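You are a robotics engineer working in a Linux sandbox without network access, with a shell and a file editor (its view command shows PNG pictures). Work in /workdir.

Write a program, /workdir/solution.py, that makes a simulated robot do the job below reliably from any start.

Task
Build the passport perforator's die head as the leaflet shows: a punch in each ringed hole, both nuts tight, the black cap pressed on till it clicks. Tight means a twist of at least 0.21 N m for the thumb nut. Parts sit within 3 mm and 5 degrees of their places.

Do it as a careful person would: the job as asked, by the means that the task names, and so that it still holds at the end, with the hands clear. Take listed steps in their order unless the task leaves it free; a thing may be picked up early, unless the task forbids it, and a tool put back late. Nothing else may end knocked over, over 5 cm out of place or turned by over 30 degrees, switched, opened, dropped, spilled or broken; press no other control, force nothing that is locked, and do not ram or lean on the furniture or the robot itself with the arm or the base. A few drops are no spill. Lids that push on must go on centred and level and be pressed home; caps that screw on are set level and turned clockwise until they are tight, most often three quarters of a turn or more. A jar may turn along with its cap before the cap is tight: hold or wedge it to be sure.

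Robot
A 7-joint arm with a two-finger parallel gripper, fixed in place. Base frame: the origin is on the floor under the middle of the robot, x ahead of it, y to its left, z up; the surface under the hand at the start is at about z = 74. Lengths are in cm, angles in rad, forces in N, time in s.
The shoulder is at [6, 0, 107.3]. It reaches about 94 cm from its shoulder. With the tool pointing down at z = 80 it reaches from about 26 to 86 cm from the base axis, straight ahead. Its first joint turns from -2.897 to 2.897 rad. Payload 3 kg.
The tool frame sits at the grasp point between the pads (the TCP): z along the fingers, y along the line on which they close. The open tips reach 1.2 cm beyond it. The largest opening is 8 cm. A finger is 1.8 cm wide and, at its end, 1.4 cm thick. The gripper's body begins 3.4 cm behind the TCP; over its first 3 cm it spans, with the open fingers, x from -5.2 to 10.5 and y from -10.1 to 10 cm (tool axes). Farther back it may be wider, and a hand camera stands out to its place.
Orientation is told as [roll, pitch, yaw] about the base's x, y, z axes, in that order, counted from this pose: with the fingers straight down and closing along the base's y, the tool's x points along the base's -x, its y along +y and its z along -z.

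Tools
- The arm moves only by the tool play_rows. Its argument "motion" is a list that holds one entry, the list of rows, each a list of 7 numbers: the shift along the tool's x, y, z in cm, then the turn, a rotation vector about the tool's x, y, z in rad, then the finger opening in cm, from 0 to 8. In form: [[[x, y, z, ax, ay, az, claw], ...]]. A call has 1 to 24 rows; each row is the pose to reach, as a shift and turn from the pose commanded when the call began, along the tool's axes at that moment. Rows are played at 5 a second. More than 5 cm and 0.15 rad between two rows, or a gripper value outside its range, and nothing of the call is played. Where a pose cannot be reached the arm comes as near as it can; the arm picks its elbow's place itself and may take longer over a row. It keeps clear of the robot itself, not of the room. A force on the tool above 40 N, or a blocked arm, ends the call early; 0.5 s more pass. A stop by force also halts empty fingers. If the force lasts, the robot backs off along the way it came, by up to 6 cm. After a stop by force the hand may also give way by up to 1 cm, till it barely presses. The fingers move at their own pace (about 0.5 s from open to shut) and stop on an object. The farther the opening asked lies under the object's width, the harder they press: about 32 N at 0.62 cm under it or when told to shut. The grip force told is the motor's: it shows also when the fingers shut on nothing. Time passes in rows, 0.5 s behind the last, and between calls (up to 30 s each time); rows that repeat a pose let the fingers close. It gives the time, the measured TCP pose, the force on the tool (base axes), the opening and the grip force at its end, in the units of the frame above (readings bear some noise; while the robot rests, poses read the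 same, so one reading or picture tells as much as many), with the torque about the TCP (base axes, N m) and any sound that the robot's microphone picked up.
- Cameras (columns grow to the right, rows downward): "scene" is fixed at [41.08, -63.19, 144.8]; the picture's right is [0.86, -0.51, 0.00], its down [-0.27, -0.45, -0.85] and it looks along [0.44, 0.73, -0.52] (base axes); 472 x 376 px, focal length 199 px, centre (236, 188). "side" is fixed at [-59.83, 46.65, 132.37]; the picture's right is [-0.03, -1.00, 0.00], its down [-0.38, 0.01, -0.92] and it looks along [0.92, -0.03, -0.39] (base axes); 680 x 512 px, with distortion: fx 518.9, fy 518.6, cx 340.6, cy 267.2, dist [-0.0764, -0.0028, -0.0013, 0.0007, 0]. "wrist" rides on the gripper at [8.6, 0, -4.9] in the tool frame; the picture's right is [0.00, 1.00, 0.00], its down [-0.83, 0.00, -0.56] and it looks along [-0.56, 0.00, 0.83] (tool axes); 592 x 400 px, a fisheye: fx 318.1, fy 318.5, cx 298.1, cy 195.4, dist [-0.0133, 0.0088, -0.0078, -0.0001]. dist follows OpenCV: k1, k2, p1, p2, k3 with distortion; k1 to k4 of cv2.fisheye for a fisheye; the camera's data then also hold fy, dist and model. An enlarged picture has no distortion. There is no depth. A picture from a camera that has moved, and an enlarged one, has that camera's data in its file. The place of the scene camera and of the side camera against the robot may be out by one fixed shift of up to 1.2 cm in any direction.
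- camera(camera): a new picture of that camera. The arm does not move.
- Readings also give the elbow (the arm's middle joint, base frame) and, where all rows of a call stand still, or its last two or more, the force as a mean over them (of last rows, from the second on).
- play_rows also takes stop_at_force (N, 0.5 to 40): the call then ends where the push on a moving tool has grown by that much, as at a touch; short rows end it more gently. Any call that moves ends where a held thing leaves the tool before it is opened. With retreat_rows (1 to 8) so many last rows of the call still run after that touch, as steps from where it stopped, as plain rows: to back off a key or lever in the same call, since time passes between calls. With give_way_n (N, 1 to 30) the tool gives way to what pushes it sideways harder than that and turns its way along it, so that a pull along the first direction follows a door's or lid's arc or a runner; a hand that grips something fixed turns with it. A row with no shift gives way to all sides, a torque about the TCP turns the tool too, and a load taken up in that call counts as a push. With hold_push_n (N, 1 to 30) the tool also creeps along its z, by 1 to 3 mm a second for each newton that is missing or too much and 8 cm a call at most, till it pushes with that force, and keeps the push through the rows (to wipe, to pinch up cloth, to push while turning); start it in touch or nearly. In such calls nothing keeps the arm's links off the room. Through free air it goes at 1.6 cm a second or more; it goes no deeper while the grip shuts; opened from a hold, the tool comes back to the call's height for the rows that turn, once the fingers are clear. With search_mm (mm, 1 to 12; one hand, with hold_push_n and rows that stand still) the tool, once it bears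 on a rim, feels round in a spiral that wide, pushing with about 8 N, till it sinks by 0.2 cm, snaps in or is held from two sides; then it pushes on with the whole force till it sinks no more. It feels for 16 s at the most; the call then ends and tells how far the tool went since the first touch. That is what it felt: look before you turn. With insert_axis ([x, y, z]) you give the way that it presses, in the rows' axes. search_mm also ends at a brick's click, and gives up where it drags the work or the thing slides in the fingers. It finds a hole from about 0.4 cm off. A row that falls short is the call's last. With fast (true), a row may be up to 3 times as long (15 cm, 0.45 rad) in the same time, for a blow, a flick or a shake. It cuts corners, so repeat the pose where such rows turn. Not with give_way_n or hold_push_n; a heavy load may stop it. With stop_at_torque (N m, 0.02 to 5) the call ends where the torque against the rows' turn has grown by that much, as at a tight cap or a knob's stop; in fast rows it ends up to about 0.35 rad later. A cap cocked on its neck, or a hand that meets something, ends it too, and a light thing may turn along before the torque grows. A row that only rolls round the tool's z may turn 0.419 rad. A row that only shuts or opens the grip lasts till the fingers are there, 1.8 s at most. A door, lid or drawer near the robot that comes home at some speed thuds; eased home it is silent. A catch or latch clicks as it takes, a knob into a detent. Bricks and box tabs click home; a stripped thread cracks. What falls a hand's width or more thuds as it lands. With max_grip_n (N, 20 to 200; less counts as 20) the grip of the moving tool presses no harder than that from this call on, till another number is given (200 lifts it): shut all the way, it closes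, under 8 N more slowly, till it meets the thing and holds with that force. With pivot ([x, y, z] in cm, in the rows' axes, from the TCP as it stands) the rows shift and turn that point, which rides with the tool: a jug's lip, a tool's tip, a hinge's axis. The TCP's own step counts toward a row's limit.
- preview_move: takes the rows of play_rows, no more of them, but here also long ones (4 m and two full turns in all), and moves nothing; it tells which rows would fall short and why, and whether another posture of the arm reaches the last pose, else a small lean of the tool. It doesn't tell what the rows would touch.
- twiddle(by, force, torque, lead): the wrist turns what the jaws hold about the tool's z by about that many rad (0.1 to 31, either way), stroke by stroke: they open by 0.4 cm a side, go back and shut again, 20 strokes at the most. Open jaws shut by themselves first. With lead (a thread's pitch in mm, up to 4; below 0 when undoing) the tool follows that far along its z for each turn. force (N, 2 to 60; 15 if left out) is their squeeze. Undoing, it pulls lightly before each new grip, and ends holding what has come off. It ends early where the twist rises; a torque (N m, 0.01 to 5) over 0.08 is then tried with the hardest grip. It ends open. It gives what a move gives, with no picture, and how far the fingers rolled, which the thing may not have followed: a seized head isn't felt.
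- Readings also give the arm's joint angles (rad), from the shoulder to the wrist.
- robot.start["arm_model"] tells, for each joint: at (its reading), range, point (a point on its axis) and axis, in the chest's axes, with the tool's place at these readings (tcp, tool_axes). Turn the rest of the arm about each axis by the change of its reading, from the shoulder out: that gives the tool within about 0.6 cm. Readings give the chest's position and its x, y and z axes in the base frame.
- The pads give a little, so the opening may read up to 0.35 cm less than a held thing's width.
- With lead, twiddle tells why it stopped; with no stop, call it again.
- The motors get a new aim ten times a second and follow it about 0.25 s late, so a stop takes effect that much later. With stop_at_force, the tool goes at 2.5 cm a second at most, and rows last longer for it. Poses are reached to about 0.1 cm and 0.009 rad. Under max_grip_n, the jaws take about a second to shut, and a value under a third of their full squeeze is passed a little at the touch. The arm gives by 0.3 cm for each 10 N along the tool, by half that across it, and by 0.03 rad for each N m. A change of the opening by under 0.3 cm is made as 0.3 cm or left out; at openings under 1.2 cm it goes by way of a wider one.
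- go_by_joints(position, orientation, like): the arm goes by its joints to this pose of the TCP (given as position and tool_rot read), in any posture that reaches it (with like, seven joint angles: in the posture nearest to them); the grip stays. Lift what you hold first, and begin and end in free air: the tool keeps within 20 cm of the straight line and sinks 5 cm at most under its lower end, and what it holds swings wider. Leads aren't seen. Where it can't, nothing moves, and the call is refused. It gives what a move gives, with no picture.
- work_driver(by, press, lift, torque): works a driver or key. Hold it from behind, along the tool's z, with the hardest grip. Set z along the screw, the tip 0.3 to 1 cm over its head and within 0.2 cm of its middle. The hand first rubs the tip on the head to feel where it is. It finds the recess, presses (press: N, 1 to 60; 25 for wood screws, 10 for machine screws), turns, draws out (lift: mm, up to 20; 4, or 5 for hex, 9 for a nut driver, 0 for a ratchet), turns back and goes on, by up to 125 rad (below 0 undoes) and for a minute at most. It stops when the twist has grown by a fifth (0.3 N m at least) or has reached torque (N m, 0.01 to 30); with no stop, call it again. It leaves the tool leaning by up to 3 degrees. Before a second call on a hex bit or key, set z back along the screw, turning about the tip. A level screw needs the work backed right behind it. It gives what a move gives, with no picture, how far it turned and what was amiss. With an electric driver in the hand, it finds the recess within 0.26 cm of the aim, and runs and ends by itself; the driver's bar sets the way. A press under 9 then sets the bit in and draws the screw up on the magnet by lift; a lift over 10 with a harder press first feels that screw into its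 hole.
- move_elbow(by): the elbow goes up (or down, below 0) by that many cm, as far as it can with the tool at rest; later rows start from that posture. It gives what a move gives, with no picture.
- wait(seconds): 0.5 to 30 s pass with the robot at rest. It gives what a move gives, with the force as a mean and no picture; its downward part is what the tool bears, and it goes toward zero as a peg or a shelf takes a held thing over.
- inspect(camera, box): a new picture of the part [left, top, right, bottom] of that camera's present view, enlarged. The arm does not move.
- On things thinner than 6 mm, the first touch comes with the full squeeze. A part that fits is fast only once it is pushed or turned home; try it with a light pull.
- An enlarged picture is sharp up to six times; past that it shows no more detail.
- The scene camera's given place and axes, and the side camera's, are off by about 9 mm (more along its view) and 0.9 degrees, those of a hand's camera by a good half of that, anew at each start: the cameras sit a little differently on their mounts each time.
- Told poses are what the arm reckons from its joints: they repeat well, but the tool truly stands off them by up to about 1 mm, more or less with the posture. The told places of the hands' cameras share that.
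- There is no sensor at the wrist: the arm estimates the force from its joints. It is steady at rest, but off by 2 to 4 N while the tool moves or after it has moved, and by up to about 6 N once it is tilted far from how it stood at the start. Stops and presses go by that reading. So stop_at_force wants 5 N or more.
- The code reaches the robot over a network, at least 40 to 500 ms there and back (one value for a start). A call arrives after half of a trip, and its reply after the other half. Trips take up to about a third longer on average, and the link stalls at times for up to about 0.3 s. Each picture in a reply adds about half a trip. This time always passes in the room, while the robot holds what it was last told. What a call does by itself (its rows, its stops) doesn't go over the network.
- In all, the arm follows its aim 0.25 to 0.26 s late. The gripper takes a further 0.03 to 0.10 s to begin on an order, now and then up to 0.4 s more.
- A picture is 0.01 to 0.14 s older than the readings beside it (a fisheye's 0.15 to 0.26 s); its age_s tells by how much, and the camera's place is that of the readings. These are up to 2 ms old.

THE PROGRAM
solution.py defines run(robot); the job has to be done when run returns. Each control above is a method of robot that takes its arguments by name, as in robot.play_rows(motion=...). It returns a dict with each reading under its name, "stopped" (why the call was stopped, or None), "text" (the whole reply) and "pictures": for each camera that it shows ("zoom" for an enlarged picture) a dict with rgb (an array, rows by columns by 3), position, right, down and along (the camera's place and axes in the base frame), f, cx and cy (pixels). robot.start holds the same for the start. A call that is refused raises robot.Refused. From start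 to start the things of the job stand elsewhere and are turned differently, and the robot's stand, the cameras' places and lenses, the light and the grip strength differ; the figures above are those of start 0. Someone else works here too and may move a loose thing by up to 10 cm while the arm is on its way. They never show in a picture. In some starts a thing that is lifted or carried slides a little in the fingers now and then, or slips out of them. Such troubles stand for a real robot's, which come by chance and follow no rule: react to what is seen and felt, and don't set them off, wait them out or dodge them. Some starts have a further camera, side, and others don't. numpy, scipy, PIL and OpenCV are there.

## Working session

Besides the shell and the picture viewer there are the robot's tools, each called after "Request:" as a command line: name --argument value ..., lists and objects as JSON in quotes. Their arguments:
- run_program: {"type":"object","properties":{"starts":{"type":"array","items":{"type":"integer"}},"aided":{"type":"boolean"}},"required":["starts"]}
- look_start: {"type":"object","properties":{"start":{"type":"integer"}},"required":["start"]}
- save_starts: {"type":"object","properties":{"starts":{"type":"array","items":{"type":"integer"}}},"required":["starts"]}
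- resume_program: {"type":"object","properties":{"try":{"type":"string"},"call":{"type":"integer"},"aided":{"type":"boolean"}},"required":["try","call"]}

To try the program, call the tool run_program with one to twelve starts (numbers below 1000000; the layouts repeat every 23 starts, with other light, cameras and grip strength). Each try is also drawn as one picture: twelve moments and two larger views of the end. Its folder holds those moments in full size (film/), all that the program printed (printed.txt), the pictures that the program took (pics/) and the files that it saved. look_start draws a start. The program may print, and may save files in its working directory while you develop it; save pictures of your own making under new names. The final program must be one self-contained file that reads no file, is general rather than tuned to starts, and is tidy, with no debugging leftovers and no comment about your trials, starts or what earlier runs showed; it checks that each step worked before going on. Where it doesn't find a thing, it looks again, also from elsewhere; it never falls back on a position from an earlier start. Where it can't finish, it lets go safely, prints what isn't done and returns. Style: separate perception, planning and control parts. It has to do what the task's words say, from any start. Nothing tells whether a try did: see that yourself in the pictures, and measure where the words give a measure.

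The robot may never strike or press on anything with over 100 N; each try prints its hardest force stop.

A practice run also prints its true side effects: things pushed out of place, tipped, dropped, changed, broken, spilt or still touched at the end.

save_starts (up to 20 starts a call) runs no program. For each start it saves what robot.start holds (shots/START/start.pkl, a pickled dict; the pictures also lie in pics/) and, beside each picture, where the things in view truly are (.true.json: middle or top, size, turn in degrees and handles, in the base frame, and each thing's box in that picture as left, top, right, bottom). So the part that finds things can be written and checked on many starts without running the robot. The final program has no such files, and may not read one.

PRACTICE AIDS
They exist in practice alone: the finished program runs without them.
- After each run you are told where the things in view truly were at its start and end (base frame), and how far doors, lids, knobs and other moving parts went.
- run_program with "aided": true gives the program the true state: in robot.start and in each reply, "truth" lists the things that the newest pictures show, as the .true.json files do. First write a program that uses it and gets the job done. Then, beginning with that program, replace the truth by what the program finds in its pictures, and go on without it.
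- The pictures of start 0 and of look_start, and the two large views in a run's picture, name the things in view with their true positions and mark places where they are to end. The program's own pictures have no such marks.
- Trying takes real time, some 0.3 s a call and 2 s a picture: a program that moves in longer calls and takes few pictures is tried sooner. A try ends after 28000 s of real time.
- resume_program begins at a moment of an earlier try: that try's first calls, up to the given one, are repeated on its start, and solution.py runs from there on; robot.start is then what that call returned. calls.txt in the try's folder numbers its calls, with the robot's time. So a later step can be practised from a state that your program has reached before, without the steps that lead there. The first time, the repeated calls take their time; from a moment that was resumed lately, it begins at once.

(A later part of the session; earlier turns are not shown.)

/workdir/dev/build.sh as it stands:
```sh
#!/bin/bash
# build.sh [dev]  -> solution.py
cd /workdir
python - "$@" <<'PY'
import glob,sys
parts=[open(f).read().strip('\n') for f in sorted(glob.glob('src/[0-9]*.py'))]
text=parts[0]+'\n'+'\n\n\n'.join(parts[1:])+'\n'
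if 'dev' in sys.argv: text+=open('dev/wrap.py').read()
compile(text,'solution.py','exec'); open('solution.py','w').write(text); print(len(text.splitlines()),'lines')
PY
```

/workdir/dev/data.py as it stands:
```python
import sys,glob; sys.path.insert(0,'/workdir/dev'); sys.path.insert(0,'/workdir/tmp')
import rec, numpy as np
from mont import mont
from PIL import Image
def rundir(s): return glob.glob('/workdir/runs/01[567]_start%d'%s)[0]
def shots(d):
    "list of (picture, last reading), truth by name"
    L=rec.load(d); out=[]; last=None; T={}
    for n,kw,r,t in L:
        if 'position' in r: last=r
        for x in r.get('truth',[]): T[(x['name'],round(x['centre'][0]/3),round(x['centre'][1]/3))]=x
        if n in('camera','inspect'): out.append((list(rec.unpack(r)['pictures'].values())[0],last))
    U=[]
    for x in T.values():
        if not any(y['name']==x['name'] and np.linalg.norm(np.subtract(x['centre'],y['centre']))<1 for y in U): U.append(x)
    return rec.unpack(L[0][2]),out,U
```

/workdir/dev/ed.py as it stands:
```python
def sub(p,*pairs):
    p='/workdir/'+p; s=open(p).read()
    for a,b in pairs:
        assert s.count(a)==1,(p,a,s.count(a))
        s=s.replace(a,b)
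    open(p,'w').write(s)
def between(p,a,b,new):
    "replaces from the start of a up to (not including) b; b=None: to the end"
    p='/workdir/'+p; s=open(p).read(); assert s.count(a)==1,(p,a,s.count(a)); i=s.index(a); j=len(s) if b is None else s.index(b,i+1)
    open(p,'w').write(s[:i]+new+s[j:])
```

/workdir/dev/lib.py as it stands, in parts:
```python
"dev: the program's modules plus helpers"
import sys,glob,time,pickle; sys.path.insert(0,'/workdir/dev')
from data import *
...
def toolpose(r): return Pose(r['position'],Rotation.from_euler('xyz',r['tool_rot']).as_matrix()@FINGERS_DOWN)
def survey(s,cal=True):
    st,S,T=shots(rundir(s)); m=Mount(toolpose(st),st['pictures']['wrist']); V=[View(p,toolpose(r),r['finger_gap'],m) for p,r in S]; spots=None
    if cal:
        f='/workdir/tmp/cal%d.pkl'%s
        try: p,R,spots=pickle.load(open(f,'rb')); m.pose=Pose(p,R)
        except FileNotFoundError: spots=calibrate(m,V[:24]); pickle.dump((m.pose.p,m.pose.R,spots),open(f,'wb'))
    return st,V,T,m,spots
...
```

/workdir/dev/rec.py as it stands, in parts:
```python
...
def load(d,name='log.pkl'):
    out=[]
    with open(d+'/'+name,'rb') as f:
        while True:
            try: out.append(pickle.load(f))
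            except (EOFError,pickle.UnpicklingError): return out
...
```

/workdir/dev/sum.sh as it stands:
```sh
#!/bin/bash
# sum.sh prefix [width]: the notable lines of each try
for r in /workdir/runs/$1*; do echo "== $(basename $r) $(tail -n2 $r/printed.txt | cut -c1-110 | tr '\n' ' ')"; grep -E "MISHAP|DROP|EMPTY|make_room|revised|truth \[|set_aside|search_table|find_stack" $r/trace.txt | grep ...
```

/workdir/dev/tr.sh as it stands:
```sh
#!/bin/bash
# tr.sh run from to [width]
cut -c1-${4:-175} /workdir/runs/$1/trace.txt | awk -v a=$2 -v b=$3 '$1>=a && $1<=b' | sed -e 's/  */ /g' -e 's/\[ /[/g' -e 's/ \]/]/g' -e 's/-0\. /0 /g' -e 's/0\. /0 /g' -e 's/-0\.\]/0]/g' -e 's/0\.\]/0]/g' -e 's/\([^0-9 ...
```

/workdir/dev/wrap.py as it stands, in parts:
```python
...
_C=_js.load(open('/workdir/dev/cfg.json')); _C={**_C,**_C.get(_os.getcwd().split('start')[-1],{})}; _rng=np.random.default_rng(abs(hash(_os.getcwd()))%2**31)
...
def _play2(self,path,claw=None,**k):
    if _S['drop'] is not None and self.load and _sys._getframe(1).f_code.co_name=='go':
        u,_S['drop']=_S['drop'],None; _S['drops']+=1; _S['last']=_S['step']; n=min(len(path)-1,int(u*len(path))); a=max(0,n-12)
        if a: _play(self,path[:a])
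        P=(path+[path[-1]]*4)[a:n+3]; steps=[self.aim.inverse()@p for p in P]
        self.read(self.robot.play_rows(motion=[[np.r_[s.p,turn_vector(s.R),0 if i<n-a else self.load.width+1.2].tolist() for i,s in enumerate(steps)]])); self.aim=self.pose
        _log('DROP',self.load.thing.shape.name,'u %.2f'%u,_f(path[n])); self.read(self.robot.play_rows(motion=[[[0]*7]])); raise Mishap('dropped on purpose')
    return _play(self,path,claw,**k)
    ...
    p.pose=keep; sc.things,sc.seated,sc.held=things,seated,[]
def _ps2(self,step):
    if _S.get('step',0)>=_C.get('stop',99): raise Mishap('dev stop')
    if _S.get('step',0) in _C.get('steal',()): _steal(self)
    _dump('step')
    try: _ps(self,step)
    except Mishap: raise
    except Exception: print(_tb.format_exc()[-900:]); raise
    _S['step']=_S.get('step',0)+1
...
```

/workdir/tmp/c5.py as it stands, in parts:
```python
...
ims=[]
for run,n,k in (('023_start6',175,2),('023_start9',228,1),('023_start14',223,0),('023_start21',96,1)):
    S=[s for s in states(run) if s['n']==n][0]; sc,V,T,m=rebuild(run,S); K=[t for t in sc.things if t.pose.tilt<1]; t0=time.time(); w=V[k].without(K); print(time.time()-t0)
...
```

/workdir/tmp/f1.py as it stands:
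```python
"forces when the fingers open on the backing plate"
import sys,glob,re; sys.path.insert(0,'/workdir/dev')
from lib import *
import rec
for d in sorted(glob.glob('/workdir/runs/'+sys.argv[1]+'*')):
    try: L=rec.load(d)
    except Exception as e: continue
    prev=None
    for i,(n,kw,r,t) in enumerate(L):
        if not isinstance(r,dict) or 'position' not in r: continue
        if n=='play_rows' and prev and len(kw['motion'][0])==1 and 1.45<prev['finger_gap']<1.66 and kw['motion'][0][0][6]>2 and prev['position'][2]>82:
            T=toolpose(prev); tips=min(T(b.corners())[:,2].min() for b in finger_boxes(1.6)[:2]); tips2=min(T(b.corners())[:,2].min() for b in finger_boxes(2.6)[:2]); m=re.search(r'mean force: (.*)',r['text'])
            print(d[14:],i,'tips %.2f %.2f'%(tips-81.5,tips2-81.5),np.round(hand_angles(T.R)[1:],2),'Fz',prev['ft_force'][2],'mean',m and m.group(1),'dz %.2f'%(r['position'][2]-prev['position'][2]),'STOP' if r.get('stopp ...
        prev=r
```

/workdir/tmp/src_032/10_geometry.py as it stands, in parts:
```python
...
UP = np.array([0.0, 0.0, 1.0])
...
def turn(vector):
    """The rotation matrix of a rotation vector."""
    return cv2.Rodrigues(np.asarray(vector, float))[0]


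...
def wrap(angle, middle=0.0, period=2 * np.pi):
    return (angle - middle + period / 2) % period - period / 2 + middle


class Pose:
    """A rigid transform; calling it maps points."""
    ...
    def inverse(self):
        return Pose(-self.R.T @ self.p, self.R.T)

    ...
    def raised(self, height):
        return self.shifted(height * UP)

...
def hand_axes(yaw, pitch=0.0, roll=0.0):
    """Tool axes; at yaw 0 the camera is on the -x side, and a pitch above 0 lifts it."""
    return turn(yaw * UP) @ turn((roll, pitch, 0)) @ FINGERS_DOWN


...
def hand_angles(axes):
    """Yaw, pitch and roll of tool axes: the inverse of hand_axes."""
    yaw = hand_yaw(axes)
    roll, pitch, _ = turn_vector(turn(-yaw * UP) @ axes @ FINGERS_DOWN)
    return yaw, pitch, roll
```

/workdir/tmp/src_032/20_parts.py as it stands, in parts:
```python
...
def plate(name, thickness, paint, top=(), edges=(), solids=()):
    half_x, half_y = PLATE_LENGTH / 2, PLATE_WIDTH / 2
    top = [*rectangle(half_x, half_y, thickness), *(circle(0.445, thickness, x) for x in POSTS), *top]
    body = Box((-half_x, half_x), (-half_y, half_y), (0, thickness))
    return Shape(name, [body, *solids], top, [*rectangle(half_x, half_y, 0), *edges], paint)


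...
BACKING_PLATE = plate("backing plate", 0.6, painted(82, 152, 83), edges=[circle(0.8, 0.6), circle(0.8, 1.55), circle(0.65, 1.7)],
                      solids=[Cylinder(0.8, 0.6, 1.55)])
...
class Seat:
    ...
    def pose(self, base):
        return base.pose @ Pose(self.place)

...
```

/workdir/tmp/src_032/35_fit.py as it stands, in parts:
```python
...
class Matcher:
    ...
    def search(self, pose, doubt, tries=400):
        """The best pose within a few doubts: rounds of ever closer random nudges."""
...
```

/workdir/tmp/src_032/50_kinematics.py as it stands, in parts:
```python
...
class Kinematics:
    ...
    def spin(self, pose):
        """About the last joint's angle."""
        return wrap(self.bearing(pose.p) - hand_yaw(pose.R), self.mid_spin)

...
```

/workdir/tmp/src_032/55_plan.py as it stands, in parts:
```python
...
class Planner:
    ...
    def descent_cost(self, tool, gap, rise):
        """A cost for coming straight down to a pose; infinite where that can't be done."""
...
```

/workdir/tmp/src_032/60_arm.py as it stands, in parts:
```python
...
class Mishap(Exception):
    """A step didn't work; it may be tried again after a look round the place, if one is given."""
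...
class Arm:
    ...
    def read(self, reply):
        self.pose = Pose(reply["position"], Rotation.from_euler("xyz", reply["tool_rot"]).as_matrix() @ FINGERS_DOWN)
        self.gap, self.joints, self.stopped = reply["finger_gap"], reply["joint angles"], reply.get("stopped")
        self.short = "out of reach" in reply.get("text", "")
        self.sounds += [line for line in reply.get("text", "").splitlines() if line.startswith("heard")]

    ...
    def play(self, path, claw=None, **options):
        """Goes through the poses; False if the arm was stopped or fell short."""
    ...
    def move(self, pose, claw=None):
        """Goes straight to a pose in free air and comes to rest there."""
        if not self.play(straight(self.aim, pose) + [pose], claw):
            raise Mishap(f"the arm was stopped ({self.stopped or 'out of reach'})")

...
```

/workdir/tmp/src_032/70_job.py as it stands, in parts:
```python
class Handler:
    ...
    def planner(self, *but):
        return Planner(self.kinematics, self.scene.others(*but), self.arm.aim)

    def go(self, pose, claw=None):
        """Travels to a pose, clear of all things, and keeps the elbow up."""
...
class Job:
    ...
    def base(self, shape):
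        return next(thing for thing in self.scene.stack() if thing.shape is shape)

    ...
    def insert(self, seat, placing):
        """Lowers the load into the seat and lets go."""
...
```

```bash
cd /workdir; export OMP_NUM_THREADS=1 OPENBLAS_NUM_THREADS=1; sed -i "s#runs/0\[23\]\*#runs/'+sys.argv[1]+'*#" tmp/f1.py; python tmp/f1.py 032 | cut -c1-130; cat dev/rec.py; grep -n "" runs/032_start43/calls.txt | grep -i "stop" | head -8 | cut -c1-200
```

```text
032_start40 264 tips 0.52 0.52 [0. 0.] Fz -3.7 mean [0.29, -0.27, 0.21] dz 0.02 
032_start42 259 tips 0.38 0.38 [ 0.39 -0.02] Fz -4.1 mean [0.48, -0.23, -0.74] dz 0.01 
032_start43 262 tips 0.38 0.38 [-0. -0.] Fz -2.7 mean [-0.08, 0.06, 0.66] dz 0.02 STOP
032_start44 259 tips 0.41 0.41 [0.01 0.  ] Fz -2.2 mean [-0.1, 1.88, 0.71] dz 0.02 
032_start45 265 tips 0.35 0.35 [-0.01 -0.  ] Fz -1.2 mean [-0.01, -0.53, 2.17] dz 0.04 
032_start46 274 tips 0.51 0.51 [ 0.39 -0.  ] Fz -4.1 mean [-0.98, -1.41, -1.22] dz 0.04 
032_start47 248 tips 0.30 0.30 [0.01 0.  ] Fz -5.1 mean [0.35, 0.82, -1.8] dz 0.02 
032_start48 262 tips 0.41 0.41 [-0. -0.] Fz -3.8 mean [-0.03, 0.04, -0.88] dz 0.02 
032_start49 263 tips 0.37 0.36 [0.12 0.  ] Fz -2.0 mean [1.06, -0.52, 0.75] dz 0.01 
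"dev only: records every call of a try (log.pkl, one pickle after the other)"
import pickle, time, cv2, numpy as np
def pack(r):
    r=dict(r); pics={}
    for k,p in (r.get('pictures') or {}).items():
        p=dict(p); p['rgb']=cv2.imencode('.png',np.ascontiguousarray(p['rgb']),[cv2.IMWRITE_PNG_COMPRESSION,1])[1]; pics[k]=p
    r['pictures']=pics; return r
def unpack(r):
    r=dict(r); r['pictures']={k:dict(p,rgb=cv2.imdecode(p['rgb'],1)) for k,p in r.get('pictures',{}).items()}; return r
def load(d,name='log.pkl'):
    out=[]
    with open(d+'/'+name,'rb') as f:
        while True:
            try: out.append(pickle.load(f))
            except (EOFError,pickle.UnpicklingError): return out
class Rec:
    def __init__(s,robot):
        s._r=robot; s.start=robot.start; s.Refused=robot.Refused; s._f=open('log.pkl','wb'); s.truth=robot.start.get('truth'); s.n=0; s.time=0; s._put('start',{},robot.start)
    def _put(s,n,kw,r): pickle.dump((n,kw,pack(r),time.time()),s._f); s._f.flush()
    def __getattr__(s,n):
        f=getattr(s._r,n)
        def call(**kw):
            s.n+=1
            try: r=f(**kw)
            except s.Refused as e: s._put(n,kw,{'refused':str(e)}); raise
            s._put(n,kw,r); s.time=r.get('time',s.time); s.truth=r.get('truth',s.truth); return r
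        return call
```

```bash
cd /workdir; export OMP_NUM_THREADS=1 OPENBLAS_NUM_THREADS=1; dev/tr.sh 032_start43 250 268 190; python - <<'E'
import sys; sys.path.insert(0,'dev')
from lib import *
import rec
L=rec.load('runs/032_start43')
for i in (260,261,262,263):
    n,kw,r,t=L[i]; print(i,n,{k:(len(v[0]),np.round(v[0][-1],3).tolist()) if k=='motion' else v for k,v in kw.items()}); print('   ',r['text'].replace('\n',' | ')[:700])
for run,i in (('021_start13',None),('023_start9',None),('030_start36',None),('031_start13',None),('031_start34',None)):
    L=rec.load('runs/'+run)
    for i,(n,kw,r,t) in enumerate(L):
        if n=='play_rows' and r.get('stopped') and len(kw['motion'][0])==1: print(run,i,r['stopped'][:200],'gap',L[i-1][2].get('finger_gap'),r['finger_gap'],'grip',L[i-1][2].get('finger_force'),np.round(kw['motion'][0][0],2))
E
```

```text
 251 458.8 feel e [.01 -.01 0] 
 252 459.9 fingers .0 1.56
 253 461.3 > sight backing plate[0 0 6.9]
 254 464.5 went [50.6 47.64 86.59]/[.48 0 0] e [.08 -.02 -.13] q [-.07 1.81 .06 .3]
 255 464.5 load backing plate .66 d [.01 .02 .01] [0 -.01 0] err [-.09 .06 -.06]
 255 464.5 load backing plate .66 d [.01 .02 .01] [.01 -.01 0] err [-.1 .07 -.06]
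 255 464.5 load backing plate .66 d [.01 .02 .01] [0 -.01 0] err [-.09 .06 -.06]
 255 464.5 fit stack .67 d [-.05 -.06 .04] [0 0 0] err [-.1 -.01 .04]
 255 464.5 stack die shoe [47.8 43.99 74.04] 2.503 err [-.1 -.01 .04]
 255 464.5 stack die shoe [47.83 43.99 74.03] 2.500 err [-.07 -.02 .03]
 255 464.5 = drop .00 [47.83 43.98 80.93]/[0 0 2.5] grip [-.02 .01 2.12]/[-2.02 0 0]
 255 464.5 > insert backing plate[0 0 6.9] drop .00 [47.83 43.98 80.93]/[0 0 2.5]
 260 470.9 lined [.01 .03 0] [-.04 -.05 -.01]
 261 473.9 feel e [-.02 .04 -.01] 
 261 473.9 > release 4.00
 262 474.8 fingers 2.6 2.11
 263 476.0 > confirm backing plate[0 0 6.9] backing plate@[47.82 44.03 80.97]
 264 476.0 fit stack .56 d [.04 .04 .03] [0 0 0] err [-.04 .02 .03]
 264 476.0 stack die shoe [47.87 44.03 74.03] 2.497 err [-.04 .02 .03]
 264 476.0 fit backing plate .70 d [.02 -.01 0] [-.01 .01 0] err [-.02 .01 0]
 264 476.0 chk backing plate .70 d [.02 -.01 0] [-.01 .01 0] err [-.02 .01 .01]
 264 476.0 > fill thumb nut[-7. 0 8.25]
 264 476.0 > pick thumb nut@[92.44 14.53 74.] .
 267 495.6 swung
 267 495.6 went [92.06 14.37 81.67]/[-2.88 .53 .01] e [0 -.05 -.07] q [.04 .89 .03 -3.29]
 268 495.6 fit thumb nut .72 d [-.03 -.09 0] [0 0 0] err [.01 .04 .05]
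 268 495.6 > take thumb nut@[92.41 14.44 74.] w2.8 [92.02 14.34 75.74]/[-2.88 .52 0]
260 play_rows {'motion': (2, [-0.019, -0.012, 0.075, -0.003, 0.001, -0.001, 0.0])}
    time: 470.9 | position: [47.83, 44.0, 85.45] | tool_rot: [-0.005, 0.0, 0.475] | ft_force: [1.2, 1.2, -3.9] | wrist_torque: [-0.05, 0.15, -0.09] | finger_gap: 1.56 | finger_force: 40.7 | joint angles: [0.883, 0.482, -0.073, 2.004, 0.045, 0.661, 0.309] | elbow: [20.4, 16.61, 131.49] | joints allow a turn about the tool's z of: [2.269, -4.538] | chest position: [0.01, 0.02, 107.28] | chest axes: [[1.0, 0.0, -0.0001], [0.0, 1.0, -0.0001], [0.0001, 0.0001, 1.0]]
261 play_rows {'motion': (12, [-0.003, 0.005, 2.35, 0.0, 0.0, 0.0, 0.0]), 'stop_at_force': 7.0}
    time: 473.9 | position: [47.81, 44.02, 83.09] | tool_rot: [-0.005, 0.0, 0.473] | ft_force: [0.9, 0.0, -2.7] | wrist_torque: [0.06, -0.04, -0.1] | finger_gap: 1.56 | finger_force: 40.0 | joint angles: [0.878, 0.529, -0.066, 1.998, 0.049, 0.618, 0.307] | elbow: [21.21, 17.4, 130.41] | joints allow a turn about the tool's z of: [2.269, -4.538] | chest position: [0.01, 0.02, 107.28] | chest axes: [[1.0, 0.0, -0.0001], [0.0, 1.0, -0.0001], [0.0001, 0.0001, 1.0]]
262 play_rows {'motion': (1, [0.0, 0.0, 0.0, 0.0, 0.0, 0.0, 2.6])}
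    time: 474.8 | position: [47.82, 44.01, 83.11] | tool_rot: [-0.002, -0.002, 0.475] | ft_force: [-0.5, 1.2, -0.6] | mean force: [-0.08, 0.06, 0.66] | wrist_torque: [-0.09, -0.05, -0.08] | finger_gap: 2.11 | finger_force: 0.0 | joint angles: [0.874, 0.529, -0.065, 2.0, 0.054, 0.614, 0.302] | elbow: [21.21, 17.4, 130.41] | joints allow a turn about the tool's z of: [2.269, -4.538] | chest position: [-0.0, 0.01, 107.28] | chest axes: [[1.0, 0.0, 0.0], [0.0, 1.0, 0.0], [0.0, 0.0, 1.0]] | stops so far: 1, the hardest at 40 N | stopped in row 1: the force on the tool passed its limit at 40 N (the readings are from after the stop); the commanded pose is now the measured one
263 play_rows {'motion': (3, [-0.008, -0.008, -4.0, 0.0, 0.0, 0.0, 2.6])}
    time: 476.0 | position: [47.83, 44.03, 87.12] | tool_rot: [-0.002, 0.0, 0.475] | ft_force: [-0.8, 1.4, -0.7] | wrist_torque: [-0.05, -0.11, -0.23] | finger_gap: 2.55 | finger_force: 0.1 | joint angles: [0.876, 0.45, -0.066, 2.004, 0.044, 0.689, 0.309] | elbow: [19.99, 15.89, 132.21] | joints allow a turn about the tool's z of: [2.269, -4.538] | chest position: [-0.0, 0.01, 107.28] | chest axes: [[1.0, 0.0, 0.0], [0.0, 1.0, 0.0], [0.0, 0.0, 1.0]] | stops so far: 1, the hardest at 40 N
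021_start13 273 stopped in row 1: the force on the tool passed its limit at 40 N (the readings are from after the stop); the commanded pose is now the measured one gap 1.54 2.62 grip 36.7 [0.  0.  0.  0.  0.  0.  2.6]
023_start9 367 stopped in row 1: the force on the tool passed its limit at 40 N (the readings are from after the stop); the commanded pose is now the measured one gap 1.57 2.4 grip 27.6 [0.  0.  0.  0.  0.  0.  2.6]
030_start36 280 stopped in row 1: the force on the tool passed its limit at 40 N (the readings are from after the stop); the commanded pose is now the measured one gap 1.56 2.57 grip 42.9 [0.  0.  0.  0.  0.  0.  2.6]
031_start13 284 stopped in row 1: the force on the tool passed its limit at 40 N (the readings are from after the stop); the commanded pose is now the measured one gap 1.57 1.96 grip 36.8 [0.  0.  0.  0.  0.  0.  2.6]
031_start34 290 stopped in row 1: the force on the tool passed its limit at 77 N (the readings are from after the stop); the commanded pose is now the measured one gap 1.56 2.55 grip 29.7 [0.  0.  0.  0.  0.  0.  2.6]
```

```bash
cd /workdir; export OMP_NUM_THREADS=1 OPENBLAS_NUM_THREADS=1; cat > tmp/f2.py <<'E'
"backing plate releases: hand against plate"
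import sys,glob,re; sys.path.insert(0,'/workdir/dev')
from lib import *
import rec
out=[]
for d in sorted(glob.glob('/workdir/runs/0[23]*')):
    try: L=rec.load(d); tr=open(d+'/trace.txt').read().splitlines()
    except Exception as e: continue
    for k,l in enumerate(tr):
        m=re.search(r'> insert backing plate.*drop (\S+) \[(.*)\]/\[(.*)\]',l)
        if not m: continue
        rel=next((x for x in tr[k+1:k+22] if 'fingers' in x or 'MISHAP' in x),None)
        if not rel or 'MISHAP' in rel: continue
        i=int(rel.split()[0]); r,prev=L[i][2],L[i-1][2]; T=toolpose(prev); G=Pose(np.array(m[2].split(),float),turn(np.array(m[3].split(),float)))
        e=G.inverse()(T.p); y,p,ro=hand_angles(T.R)
        out.append((prev['finger_gap']>3,wrap(y-G.yaw,0,np.pi),d[14:],p,ro,e,prev['finger_force'],np.array(prev['ft_force']),bool(r.get('stopped'))))
print('flat',sum(o[0] for o in out),'stops',sum(o[-1] for o in out if o[0]),'shank',sum(not o[0] for o in out))
for o in sorted(out,key=lambda o:o[:2]):
    if not o[0]: print('%.2f'%o[1],o[2].replace('start',''),'p%.2f'%o[3],'g%.0f'%o[6],'STOP' if o[-1] else '',end=' | ')
E
python tmp/f2.py
```

```text
flat 2 stops 0 shank 43
-1.54 020_2 p-0.00 g34  | -1.54 032_48 p-0.00 g42  | -1.40 021_2 p0.00 g34  | -1.17 031_38 p-0.00 g44  | -1.15 031_2 p0.01 g34  | -1.14 032_45 p-0.01 g38  | -1.14 024_22 p0.01 g43  | -1.13 024_15 p0.01 g30  | -1.03 021_19 p0.24 g24  | -0.80 031_13 p0.26 g37 STOP | -0.80 032_42 p0.39 g27  | -0.79 021_13 p-0.29 g37 STOP | -0.73 029_10 p0.11 g39  | -0.70 030_33 p0.12 g45  | -0.68 021_20 p0.00 g26  | -0.64 032_44 p0.01 g24  | -0.49 030_37 p0.53 g21  | -0.41 030_36 p0.26 g43 STOP | -0.34 024_8 p0.00 g44  | -0.34 030_31 p0.00 g32  | -0.19 030_30 p0.02 g27  | -0.14 032_40 p0.00 g27  | -0.12 021_18 p0.31 g24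  | -0.12 030_39 p0.15 g26  | 0.15 021_4 p0.00 g26  | 0.24 023_9 p0.01 g28 STOP | 0.28 021_17 p0.00 g23  | 0.33 020_17 p-0.01 g22  | 0.35 030_32 p0.01 g43  | 0.65 020_16 p0.59 g40  | 0.70 031_4 p0.01 g27  | 0.96 030_34 p-0.00 g30  | 0.96 031_34 p0.01 g30 STOP | 1.11 032_43 p-0.00 g40 STOP | 1.13 032_47 p0.01 g43  | 1.14 021_5 p0.00 g41  | 1.14 031_5 p0.01 g42  | 1.14 020_5 p0.01 g41  | 1.22 032_49 p0.12 g45  | 1.30 031_35 p0.59 g32  | 1.33 030_35 p0.67 g32  | 1.36 031_1 p0.02 g21  | 1.49 032_46 p0.39 g41  | 
```

```bash
cd /workdir; python - <<'E'
import sys; sys.path.insert(0,'dev')
from ed import sub
sub('dev/wrap.py',("""def _ps2(self,step):
""","""def _cycles(j,count):
    A=j.arm; P=j.base(BACKING_PLATE); res={}
    for rnd in range(count//5):
      for kind in ('shank','rest','soft','flat'):
        flat=kind=='flat'; w=5.6 if flat else 1.6
        for _ in range(60):
            yaw=P.pose.yaw+(_rng.integers(2)*np.pi if flat else _rng.uniform(0,6.28)); T=Pose(P.pose.p+UP*(1.33 if flat else 2.13),hand_axes(yaw))
            if j.hand.planner(P).descent_cost(T,w+1,4)<2 and abs(j.hand.kinematics.spin(T)-j.hand.kinematics.spin(A.aim))<2.2: break
        else: continue
        j.hand.go(T.raised(4),w+1); A.move(T.raised(.3)); A.move(T)
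        for k in range(5):
            A.play([T],0.0,max_grip_n=20 if kind=='soft' else 200); s0=A.stopped; up=-.08 if kind=='rest' else .07
            A.play([T.raised(z) for z in (.3,.6,.6,.4,.3,.2,.1,up)]); s1=A.stopped
            A.play([A.aim],w+1); s2=A.stopped; res.setdefault(kind,[]).append([int(__import__('re').search(r'at (\\d+) N',s)[1]) if s else 0 for s in (s0,s1,s2)])
        A.move(T.raised(4))
    for k,v in res.items(): print(k,len(v),[x for x in v if any(x)])
def _ps2(self,step):
    if _C.get('cycles') and _S.get('step',0)==14: _cycles(self,_C['cycles']); raise Mishap('dev stop')
"""))
E
echo '{"cycles":25}' > dev/cfg.json; dev/build.sh dev
```

```text
2401 lines
```

Request:
run_program --starts '[13,34,36,43]' --aided true

```text
start 13: the program ran to its end; ended at 1295 s after 669 calls; force stops 0; side effects: none; picture: runs/033_start13/film.png
truly, at the start (base frame, cm): die shoe middle [33.4, 52.5, 78.5], turned 140.0 degrees; die plate middle [-0.6, 60.8, 75.3], turned 27.0 degrees; punch holder middle [13.7, 45.5, 74.5], turned 38.0 degrees; backing plate middle [11.9, 82.9, 76.2], turned 125.0 degrees; die punch middle [17.4, 40.4, 75.9], turned 142.0 degrees; die punch middle [24.6, 46.0, 75.9], turned 114.0 degrees; die punch middle [21.5, 35.0, 75.9], turned -69.0 degrees; die punch middle [66.2, 26.8, 75.9], turned 115.0 degrees; die punch middle [39.5, 41.2, 75.9], turned -65.0 degrees; die punch middle [58.4, 20.6, 75.9], turned -92.0 degrees; die punch middle [45.9, 17.1, 75.9], turned -160.0 degrees; die punch middle [41.0, 11.3, 75.9], turned 166.0 degrees; urethane spring middle [36.3, 38.4, 75.2], turned -157.0 degrees; urethane spring middle [62.8, 39.7, 75.2], turned -72.0 degrees; thumb nut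 middle [56.6, 16.3, 74.7], turned 61.0 degrees; thumb nut middle [53.4, 10.9, 74.7], turned -169.0 degrees
truly, at the end (base frame, cm): die shoe middle [33.4, 52.5, 78.5], turned 140.0 degrees; die plate middle [33.4, 52.5, 76.1], turned -40.0 degrees; punch holder middle [33.5, 52.5, 79.4], turned -40.0 degrees; backing plate middle [33.5, 52.4, 81.7], turned -40.0 degrees; die punch middle [35.1, 51.2, 79.0], turned -14.0 degrees; die punch middle [32.4, 51.2, 79.0], turned 90.0 degrees; die punch middle [35.5, 48.4, 79.0], turned -180.0 degrees; die punch middle [29.1, 53.9, 79.0], turned -3.0 degrees; die punch middle [31.9, 53.8, 79.0], turned -77.0 degrees; die punch middle [31.4, 56.6, 79.0], turned -5.0 degrees; die punch middle [34.6, 53.9, 79.0], turned -10.0 degrees; die punch middle [37.9, 51.2, 79.0], turned 131.0 degrees; urethane spring middle [28.0, 57.0, 77.6], turned -137.0 degrees; urethane spring middle [38.8, 47.9, 77.6], turned -38.0 degrees; thumb nut middle [56.6, 16.3, 74.7], turned 61.0 degrees; thumb nut middle [53.4, 10.9, 74.7], turned -169.0 degrees
shank 25 []
rest 25 []
soft 25 []
flat 25 []
Stopped: dev stop. Not done: seat a thumb nut (2x), run down a thumb nut (2x), tighten a thumb nut (2x), seat a cap (1x), press the cap home (1x).
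calls 669 sim 1295 real 1943 cpu 118 drops 0 MB 203

start 34: the program ran to its end; ended at 1038 s after 648 calls; force stops 0; side effects: none; picture: runs/033_start34/film.png
truly, at the start (base frame, cm): die shoe middle [41.8, 54.9, 78.5], turned -29.0 degrees; die plate middle [20.2, 66.2, 75.7], turned -52.0 degrees; punch holder middle [32.7, 47.2, 74.5], turned 131.0 degrees; backing plate middle [32.0, 72.3, 75.9], turned -104.0 degrees; die punch middle [58.7, 59.6, 75.9], turned 70.0 degrees; die punch middle [49.6, 64.6, 75.9], turned 108.0 degrees; die punch middle [57.6, 39.1, 75.9], turned -14.0 degrees; die punch middle [68.1, 16.5, 75.9], turned 16.0 degrees; die punch middle [54.9, 50.4, 75.9], turned 137.0 degrees; die punch middle [49.2, 35.4, 75.9], turned -141.0 degrees; die punch middle [52.6, 24.7, 75.9], turned -44.0 degrees; die punch middle [55.0, 33.2, 75.9], turned 116.0 degrees; urethane spring middle [71.6, 23.9, 75.2], turned -14.0 degrees; urethane spring middle [77.8, 21.8, 75.2], turned -137.0 degrees; thumb nut middle [53.8, 45.0, 74.7], turned -174.0 degrees; thumb nut middle [46.9, 28.4, 74.7], turned -122.0 degrees
truly, at the end (base frame, cm): die shoe middle [41.9, 54.9, 78.5], turned -29.0 degrees; die plate middle [41.9, 54.9, 76.1], turned -29.0 degrees; punch holder middle [42.0, 54.9, 79.4], turned 151.0 degrees; backing plate middle [42.0, 54.9, 81.7], turned -29.0 degrees; die punch middle [46.5, 54.4, 79.0], turned -87.0 degrees; die punch middle [44.8, 51.3, 79.0], turned 34.0 degrees; die punch middle [42.8, 56.4, 79.0], turned 37.0 degrees; die punch middle [41.1, 53.4, 79.0], turned 67.0 degrees; die punch middle [43.8, 53.9, 79.0], turned -87.0 degrees; die punch middle [39.1, 58.5, 79.0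], turned -41.0 degrees; die punch middle [37.4, 55.4, 79.0], turned -36.0 degrees; die punch middle [40.2, 55.9, 79.0], turned -74.0 degrees; urethane spring middle [35.8, 58.3, 77.6], turned 36.0 degrees; urethane spring middle [48.1, 51.5, 77.6], turned -109.0 degrees; thumb nut middle [53.8, 45.0, 74.7], turned -174.0 degrees; thumb nut middle [46.9, 28.4, 74.7], turned -122.0 degrees
shank 25 []
rest 25 []
soft 25 []
flat 25 []
Stopped: dev stop. Not done: seat a thumb nut (2x), run down a thumb nut (2x), tighten a thumb nut (2x), seat a cap (1x), press the cap home (1x).
calls 648 sim 1038 real 1605 cpu 88 drops 0 MB 204

start 36: the program ran to its end; ended at 1432 s after 690 calls; force stops 0; side effects: none; picture: runs/033_start36/film.png
truly, at the start (base frame, cm): die shoe middle [33.4, 52.5, 78.5], turned 140.0 degrees; die plate middle [-0.6, 60.8, 75.3], turned 27.0 degrees; punch holder middle [13.7, 45.5, 74.5], turned 38.0 degrees; backing plate middle [11.9, 82.9, 76.2], turned 125.0 degrees; die punch middle [17.4, 40.4, 75.9], turned 142.0 degrees; die punch middle [24.6, 46.0, 75.9], turned 114.0 degrees; die punch middle [21.5, 35.0, 75.9], turned -69.0 degrees; die punch middle [66.2, 26.8, 75.9], turned 115.0 degrees; die punch middle [39.5, 41.2, 75.9], turned -65.0 degrees; die punch middle [58.4, 20.6, 75.9], turned -92.0 degrees; die punch middle [45.9, 17.2, 75.9], turned -160.0 degrees; die punch middle [41.0, 11.3, 75.9], turned 166.0 degrees; urethane spring middle [36.3, 38.4, 75.2], turned -157.0 degrees; urethane spring middle [62.8, 39.7, 75.2], turned -72.0 degrees; thumb nut middle [56.6, 16.4, 74.7], turned 61.0 degrees; thumb nut middle [53.4, 10.9, 74.7], turned -169.0 degrees
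truly, at the end (base frame, cm): die shoe middle [33.4, 52.5, 78.5], turned 140.0 degrees; die plate middle [33.4, 52.4, 76.1], turned -40.0 degrees; punch holder middle [33.5, 52.5, 79.4], turned -40.0 degrees; backing plate middle [33.4, 52.5, 81.7], turned -40.0 degrees; die punch middle [35.1, 51.1, 79.0], turned -30.0 degrees; die punch middle [32.3, 51.1, 79.0], turned 148.0 degrees; die punch middle [35.5, 48.4, 79.0], turned -123.0 degrees; die punch middle [29.1, 53.8, 79.0], turned -64.0 degrees; die punch middle [31.8, 53.9, 79.0], turned 172.0 degrees; die punch middle [31.4, 56.6, 79.0], turned 54.0 degrees; die punch middle [34.6, 53.9, 79.0], turned -32.0 degrees; die punch middle [37.8, 51.1, 79.0], turned -140.0 degrees; urethane spring middle [28.1, 57.0, 77.6], turned -138.0 degrees; urethane spring middle [38.8, 47.9, 77.6], turned -56.0 degrees; thumb nut middle [56.6, 16.4, 74.7], turned 61.0 degrees; thumb nut middle [53.4, 10.9, 74.7], turned -169.0 degrees
shank 25 []
rest 25 []
soft 25 []
flat 25 []
Stopped: dev stop. Not done: seat a thumb nut (2x), run down a thumb nut (2x), tighten a thumb nut (2x), seat a cap (1x), press the cap home (1x).
calls 690 sim 1431 real 2135 cpu 138 drops 0 MB 217

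start 43: the program ran to its end; ended at 1136 s after 666 calls; force stops 1, the hardest at 92 N; side effects: none; picture: runs/033_start43/film.png
truly, at the start (base frame, cm): die shoe middle [47.9, 44.0, 78.5], turned 143.0 degrees; die plate middle [23.9, 37.4, 74.3], turned -33.0 degrees; punch holder middle [33.2, 57.1, 75.9], turned -11.0 degrees; backing plate middle [44.7, 31.1, 74.8], turned 140.0 degrees; die punch middle [35.6, 20.4, 75.9], turned 54.0 degrees; die punch middle [48.4, 18.3, 75.9], turned 118.0 degrees; die punch middle [60.6, 6.9, 75.9], turned 75.0 degrees; die punch middle [62.4, 12.6, 75.9], turned -137.0 degrees; die punch middle [65.4, 33.8, 75.9], turned 174.0 degrees; die punch middle [64.4, 8.3, 75.9], turned -88.0 degrees; die punch middle [73.3, 9.7, 75.9], turned -131.0 degrees; urethane spring middle [39.3, 22.4, 75.2], turned -23.0 degrees; urethane spring middle [53.6, 6.2, 75.2], turned 103.0 degrees; thumb nut middle [53.5, 22.6, 74.7], turned -59.0 degrees; thumb nut middle [92.4, 14.4, 74.7], turned 136.0 degrees; strike cap middle [78.7, 7.9, 74.9], turned -109.0 degrees
truly, at the end (base frame, cm): die shoe middle [47.9, 43.9, 78.5], turned 142.0 degrees; die plate middle [47.8, 43.8, 76.1], turned -37.0 degrees; punch holder middle [47.9, 43.9, 79.4], turned -38.0 degrees; backing plate middle [47.9, 43.9, 81.7], turned 143.0 degrees; die punch middle [43.4, 45.1, 79.0], turned 57.0 degrees; die punch middle [45.6, 47.9, 79.0], turned -169.0 degrees; die punch middle [46.2, 45.3, 79.0], turned -67.0 degrees; thumb nut middle [53.5, 22.6, 74.7], turned -59.0 degrees; thumb nut middle [92.4, 14.4, 74.7], turned 136.0 degrees; strike cap middle [78.7, 7.9, 74.9], turned -109.0 degrees; leaflet middle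 [63.4, 57.7, 87.3], turned -46.0 degrees; die plate rest middle [30.1, 54.1, 74.7], turned -45.0 degrees; punch block middle [70.7, 21.2, 75.2], turned -45.0 degrees
shank 25 []
rest 25 []
soft 25 []
flat 25 []
Stopped: dev stop. Not done: seat a thumb nut (2x), run down a thumb nut (2x), tighten a thumb nut (2x), seat a cap (1x), press the cap home (1x).
calls 666 sim 1136 real 1760 cpu 90 drops 0 MB 215
```

```bash
cd /workdir; export OMP_NUM_THREADS=1 OPENBLAS_NUM_THREADS=1; echo '{}' > dev/cfg.json; python - <<'E'
import sys; sys.path.insert(0,'dev')
from lib import *
import rec
L=rec.load('runs/033_start43')
I=[i for i,(n,kw,r,t) in enumerate(L) if 'passed its limit' in (r.get('stopped') or '')]; print(I)
for i in range(I[0]-3,I[0]+2):
    n,kw,r,t=L[i]; print(i,n,{k:(len(v[0]),np.round(v[0][-1],3).tolist()) if k=='motion' else v for k,v in kw.items()}); print('   ',*[(k,r.get(k)) for k in ('time','position','tool_rot','ft_force','wrist_torque','finger_gap','finger_force','stopped')])
E
dev/sum.sh 033 170 8; grep -n "insert backing" -A12 runs/033_start43/trace.txt | cut -c1-170
```

```text
[280]
277 play_rows {'motion': (2, [0.006, -0.0, 0.768, 0.0, -0.001, 0.002, 0.0])}
    ('time', 501.4) ('position', [47.84, 44.08, 85.96]) ('tool_rot', [0.0, 0.002, 1.759]) ('ft_force', [0.8, 0.5, -4.4]) ('wrist_torque', [-0.15, 0.02, -0.01]) ('finger_gap', 1.56) ('finger_force', 40.2) ('stopped', None)
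278 play_rows {'motion': (2, [0.006, -0.0, 0.258, 0.0, -0.001, 0.002, 0.0])}
    ('time', 502.4) ('position', [47.85, 44.08, 85.69]) ('tool_rot', [0.0, -0.007, 1.751]) ('ft_force', [-0.6, -0.7, -2.3]) ('wrist_torque', [0.04, -0.03, -0.08]) ('finger_gap', 1.56) ('finger_force', 40.3) ('stopped', None)
279 play_rows {'motion': (13, [0.01, 0.0, 2.598, 0.0, 0.0, 0.0, 0.0]), 'stop_at_force': 7.0}
    ('time', 505.7) ('position', [47.85, 44.09, 83.08]) ('tool_rot', [0.0, -0.007, 1.751]) ('ft_force', [-0.3, -0.3, -4.1]) ('wrist_torque', [0.02, -0.03, 0.15]) ('finger_gap', 1.56) ('finger_force', 40.0) ('stopped', None)
280 play_rows {'motion': (1, [0.0, 0.0, 0.0, 0.0, 0.0, 0.0, 2.6])}
    ('time', 506.6) ('position', [47.89, 44.15, 83.13]) ('tool_rot', [0.0, -0.007, 1.751]) ('ft_force', [-0.7, 0.7, 1.4]) ('wrist_torque', [0.02, -0.11, 0.03]) ('finger_gap', 2.55) ('finger_force', 0.0) ('stopped', 'stopped in row 1: the force on the tool passed its limit at 92 N (the readings are from after the stop); the commanded pose is now the measured one')
281 play_rows {'motion': (3, [-0.028, 0.0, -4.0, 0.0, 0.0, 0.0, 2.6])}
    ('time', 507.8) ('position', [47.91, 44.1, 87.09]) ('tool_rot', [0.0, -0.007, 1.751]) ('ft_force', [-1.8, 0.0, -0.1]) ('wrist_torque', [0.06, -0.21, -0.03]) ('finger_gap', 2.55) ('finger_force', 0.0) ('stopped', None)
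== 033_start13 Stopped: dev stop. Not done: seat a thumb nut (2x), run down a thumb nut (2x), tighten a thumb nut (2x), seat  calls 669 sim 1295 real 1943 cpu 118 drops 0 MB 203 
61 MISHAP things have moved round the spring
71 revised: gone spring@[62.83 39.78 74.] | new spring@[69.76 35.4 74.] err [0.06 0. 0.05]
== 033_start34 Stopped: dev stop. Not done: seat a thumb nut (2x), run down a thumb nut (2x), tighten a thumb nut (2x), seat  calls 648 sim 1038 real 1605 cpu 88 drops 0 MB 204 
55 MISHAP things have moved round the spring
64 revised: gone spring@[77.82 21.81 74.] | new spring@[74.21 30.92 74.] err [0.01 0.02 0.05]
== 033_start36 Stopped: dev stop. Not done: seat a thumb nut (2x), run down a thumb nut (2x), tighten a thumb nut (2x), seat  calls 690 sim 1431 real 2135 cpu 138 drops 0 MB 217 
230 EMPTY SEAT
230 > set_aside
235 MISHAP a part has left its seat
245 new punch@[32.2 50.95 76.95] err [0.08 -0.12 -0.15]
== 033_start43 Stopped: dev stop. Not done: seat a thumb nut (2x), run down a thumb nut (2x), tighten a thumb nut (2x), seat  calls 666 sim 1136 real 1760 cpu 90 drops 0 MB 215 
112 MISHAP the punch holder doesn't go home
378: 275  498.2   > insert backing plate[0.  0.  6.9] drop 0.00 [47.85 44.02 80.9 ]/[0.   0.   2.51]
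379- 278  502.4    lined [0.01 0.01 0.25] [ 0.06  0.01 -0.03]
380- 279  505.7    feel e [ 0.    0.02 -0.01] 
381- 279  505.7    > release 4.00
382- 280  506.6     fingers 2.6 2.55
383- 281  507.8   > confirm backing plate[0.  0.  6.9] backing plate@[47.86 44.05 80.93]
384- 282  507.8    fit stack 0.61 d [-0.02 -0.1   0.  ] [-0.   -0.   -0.02] err [0.03 0.02 0.  ]
385- 282  507.8    stack die shoe [47.83 43.92 74.  ] 2.484 err [0.03 0.02 0.  ]
386- 282  507.8    fit backing plate 0.68 d [ 0.01  0.01 -0.02] [-0.  0. -0.] err [-0.06  0.04 -0.04]
387- 282  507.8     chk backing plate 0.68 d [ 0.01  0.01 -0.01] [-0.01  0.   -0.  ] err [-0.06  0.04 -0.04]
388- 283  510.1  went [47.83 43.91 87.04]/[1.69 0.   0.  ] e [-0.   -0.01  0.01] q [-0.01  2.    0.01 -0.89]
389- 302  538.7  went [47.81 43.95 86.9 ]/[3.08 0.01 0.  ] e [-0.02  0.03 -0.13] q [ 0.24  2.   -0.18 -2.15]
390- 321  574.1  went [47.8  43.95 87.03]/[2.18 0.   0.  ] e [-0.03  0.03 -0.  ] q [ 0.1   2.   -0.07 -1.32]
```

```bash
cd /workdir; export OMP_NUM_THREADS=1 OPENBLAS_NUM_THREADS=1; for r in 021_start13 023_start9 030_start36 031_start13 031_start34 032_start43 033_start43; do echo "== $r: $(grep MISHAP runs/$r/trace.txt | grep -v purpose | awk '{$2="";$3=""; printf "%s;", $0}' | cut -c1-260)"; grep "confirm backing" -A3 runs/$r/trace.txt | grep "fit " | head -2 | sed 's/  */ /g' | cut -c1-130; done; cat > tmp/f3.py <<'E'
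"backing plate first releases: true state before and after"
import sys,glob,re; sys.path.insert(0,'/workdir/dev')
from lib import *
import rec
for d in sorted(glob.glob('/workdir/runs/0[23]*')):
    try: L=rec.load(d); tr=open(d+'/trace.txt').read().splitlines()
    except Exception as e: continue
    for k,l in enumerate(tr):
        m=re.search(r'> insert backing plate.*drop (\S+) \[(.*)\]/\[(.*)\]',l)
        if not m: continue
        rel=next((x for x in tr[k+1:k+22] if 'fingers' in x or 'MISHAP' in x),None)
        if not rel or 'MISHAP' in rel: continue
        i=int(rel.split()[0]); r,prev=L[i][2],L[i-1][2]
        if prev['finger_gap']>3: continue
        if r.get('stopped') or d[14:17]=='032':
            print(d[14:],'STOP' if r.get('stopped') else '    ','dt %.2f'%(r['time']-prev['time']),'F',prev['ft_force'],'T',prev['wrist_torque'],'dp',np.subtract(r['position'],prev['position']),'drot',np.subtract(r['tool_rot'],prev['tool_rot']),'wig',sum('wiggle' in x for x in tr[k:k+22]))
E
python tmp/f3.py; dev/tr.sh 033_start36 215 231 150 | grep -v "^ *[0-9]* [0-9.]* *load"
```

```text
== 021_start13: 57   the die plate doesn't go home;
 275 564.2 fit stack 0.54 d [-0.08 0.04 -0.01] [-0. 0. 0.01] err [ 0.05 -0.03 -0.01]
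 275 564.2 fit backing plate 0.71 d [ 0.02 0.03 -0.01] [-0. 0. -0.] err [ 0.07 -0.1 -0.04]
== 023_start9: 138   the spring slipped out of the fingers;
 369 793.8 fit stack 0.70 d [-0.04 0.02 0.01] [ 0. -0. -0.] err [ 0.08 -0.07 0.01]
 369 793.8 fit backing plate 0.76 d [0. 0. 0.02] [ 0.01 -0.01 -0. ] err [ 0.17 -0.09 0.01]
== 030_start36: 98   the fingers didn't get down round the punch holder;
 282 647.5 fit stack 0.72 d [-0.04 0.07 -0.06] [ 0. -0. 0.] err 
 282 647.5 fit backing plate 0.75 d [-0.01 -0.01 0.02] [-0. 0. 0.] err 
== 031_start13: 59   things have moved round the spring;
 286 619.5 fit stack 0.56 d [ 0.01 0.02 -0.07] [ 0. -0. 0.] err [ 0.08 0. -0.07]
 286 619.5 fit backing plate 0.66 d [-0.02 -0.04 0.04] [0.01 0. 0. ] err [-0.04 0.05 -0.06]
== 031_start34: 146   the punch slipped out of the fingers;230   the punch slipped out of the fingers;298   the thumb nut slipped out of the fingers;
 292 520.1 fit stack 0.63 d [ 0.01 -0. -0.01] [-0. 0. 0.] err [ 0.01 0.07 -0.01]
 292 520.1 fit backing plate 0.65 d [ 0.01 0.03 -0.01] [ 0.01 -0. -0. ] err [ 0.02 0.01 -0.05]
== 032_start43: 272   the thumb nut slipped out of the fingers;356   the thumb nut slipped out of the fingers;410   the thumb nut slipped out of the fingers;
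 264 476.0 fit stack 0.56 d [0.04 0.04 0.03] [ 0. -0. -0.] err [-0.04 0.02 0.03]
 264 476.0 fit backing plate 0.70 d [ 0.02 -0.01 -0. ] [-0.01 0.01 -0. ] err [-0.02 0.01 0. ]
== 033_start43: 112   the punch holder doesn't go home;
 282 507.8 fit stack 0.61 d [-0.02 -0.1 0. ] [-0. -0. -0.02] err [0.03 0.02 0. ]
 282 507.8 fit backing plate 0.68 d [ 0.01 0.01 -0.02] [-0. 0. -0.] err [-0.06 0.04 -0.04]
021_start13 STOP dt 0.90 F [0.1, -1.9, -4.1] T [0.29, -0.15, -0.03] dp [ 0.05  0.04 -0.01] drot [ 0.    -0.002  0.   ] wig 0
023_start9 STOP dt 1.00 F [1.1, -3.2, -4.4] T [0.38, 0.13, 0.03] dp [0.03 0.   0.16] drot [0. 0. 0.] wig 0
030_start36 STOP dt 1.60 F [0.7, -1.2, -2.8] T [0.15, -0.06, 0.1] dp [0.02 0.02 0.04] drot [0.002 0.002 0.   ] wig 0
031_start13 STOP dt 1.10 F [-0.6, -0.2, -3.9] T [0.04, -0.16, -0.21] dp [0.03 0.09 0.08] drot [0. 0. 0.] wig 0
031_start34 STOP dt 0.80 F [0.6, 2.3, -1.2] T [-0.09, 0.16, -0.04] dp [-0.01  0.05  0.1 ] drot [-0.002  0.     0.002] wig 0
032_start40      dt 1.00 F [0.4, -0.3, -3.7] T [0.02, 0.1, 0.16] dp [0.01 0.01 0.02] drot [0. 0. 0.] wig 0
032_start42      dt 1.20 F [0.9, -0.7, -4.1] T [0.1, 0.13, -0.01] dp [0.01 0.02 0.01] drot [0.01  0.001 0.003] wig 0
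032_start43 STOP dt 0.90 F [0.9, 0.0, -2.7] T [0.06, -0.04, -0.1] dp [ 0.01 -0.01  0.02] drot [ 0.003 -0.002  0.002] wig 0
032_start44      dt 1.20 F [-0.4, 2.6, -2.2] T [-0.22, 0.02, -0.14] dp [-0.04  0.    0.02] drot [-0.003 -0.002  0.007] wig 0
032_start45      dt 0.80 F [0.3, -0.4, -1.2] T [0.11, -0.17, 0.02] dp [0.01 0.01 0.04] drot [0. 0. 0.] wig 0
032_start46      dt 1.00 F [-1.0, -0.9, -4.1] T [0.1, 0.39, -0.04] dp [0.01 0.02 0.04] drot [-0.002  0.     0.   ] wig 0
032_start47      dt 1.30 F [0.3, 1.0, -5.1] T [0.02, 0.09, 0.26] dp [0.   0.   0.02] drot [0. 0. 0.] wig 0
032_start48      dt 0.90 F [-1.8, 0.3, -3.8] T [-0.1, -0.19, 0.03] dp [-0.01 -0.05  0.02] drot [-0.008 -0.003  0.   ] wig 0
032_start49      dt 1.30 F [1.4, -0.8, -2.0] T [0.11, -0.03, 0.07] dp [0.01 0.01 0.01] drot [0. 0. 0.] wig 1
033_start43 STOP dt 0.90 F [-0.3, -0.3, -4.1] T [0.02, -0.03, 0.15] dp [0.04 0.06 0.05] drot [0. 0. 0.] wig 0
 217 496.7 lined [-.02 .01 .22] [-.03 .02 .02]
 218 500.6 feel e [-.01 .03 -.1] 
 218 500.6 > release 4.00
 219 501.9 fingers 2.3 2.28
 220 503.5 > confirm punch[2.1 0 -1.8] punch@[35. 51.09 77.32]
 221 503.5 fit stack .64 d [-.03 -.04 -.06] [0 0 -.01] err [-.01 -.14 -.06]
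 221 503.5 stack die shoe [33.38 52.37 73.94] 2.435 err [-.01 -.14 -.06]
 221 503.5 fit punch .57 d [.01 0 -.04] [0 0 0] err [.01 -.1 -.11]
 221 503.5 > fill punch[4.2 -1.8 -1.8]
 221 503.5 > pick punch@[21.54 34.98 74.] .
 222 507.9 went [21.53 34.91 83.67]/[2.35 -.01 0] e [-.01 -.07 -.03] q [.32 2.78 -.04 -1.18]
 223 507.9 fit punch .73 d [.06 -.08 0] [0 0 0] err [.09 -.1 0]
 223 507.9 > take punch@[21.59 34.9 74.] w1.3 [21.59 34.9 77.7]/[2.36 0 0]
 225 514.4 feel e [0 .02 -.03] 
 226 515.7 fingers .0 1.18
 227 517.4 > sight punch[4.2 -1.8 -1.8]
 228 520.3 went [35.46 48.24 85.09]/[2.18 0 0] e [.03 -.06 -.06] q [.19 2.17 -.13 -1.06]
 230 520.3 fit stack .64 d [.03 -.03 0] [0 0 0] err [.02 -.16 0]
 230 520.3 stack die shoe [33.41 52.34 74.] 2.438 err [.02 -.16 0]
 230 520.3 stack punch holder [33.42 52.3 78.93] -.705 err [.02 -.1 .03]
 230 520.3 EMPTY SEAT
 230 520.3 > set_aside
```

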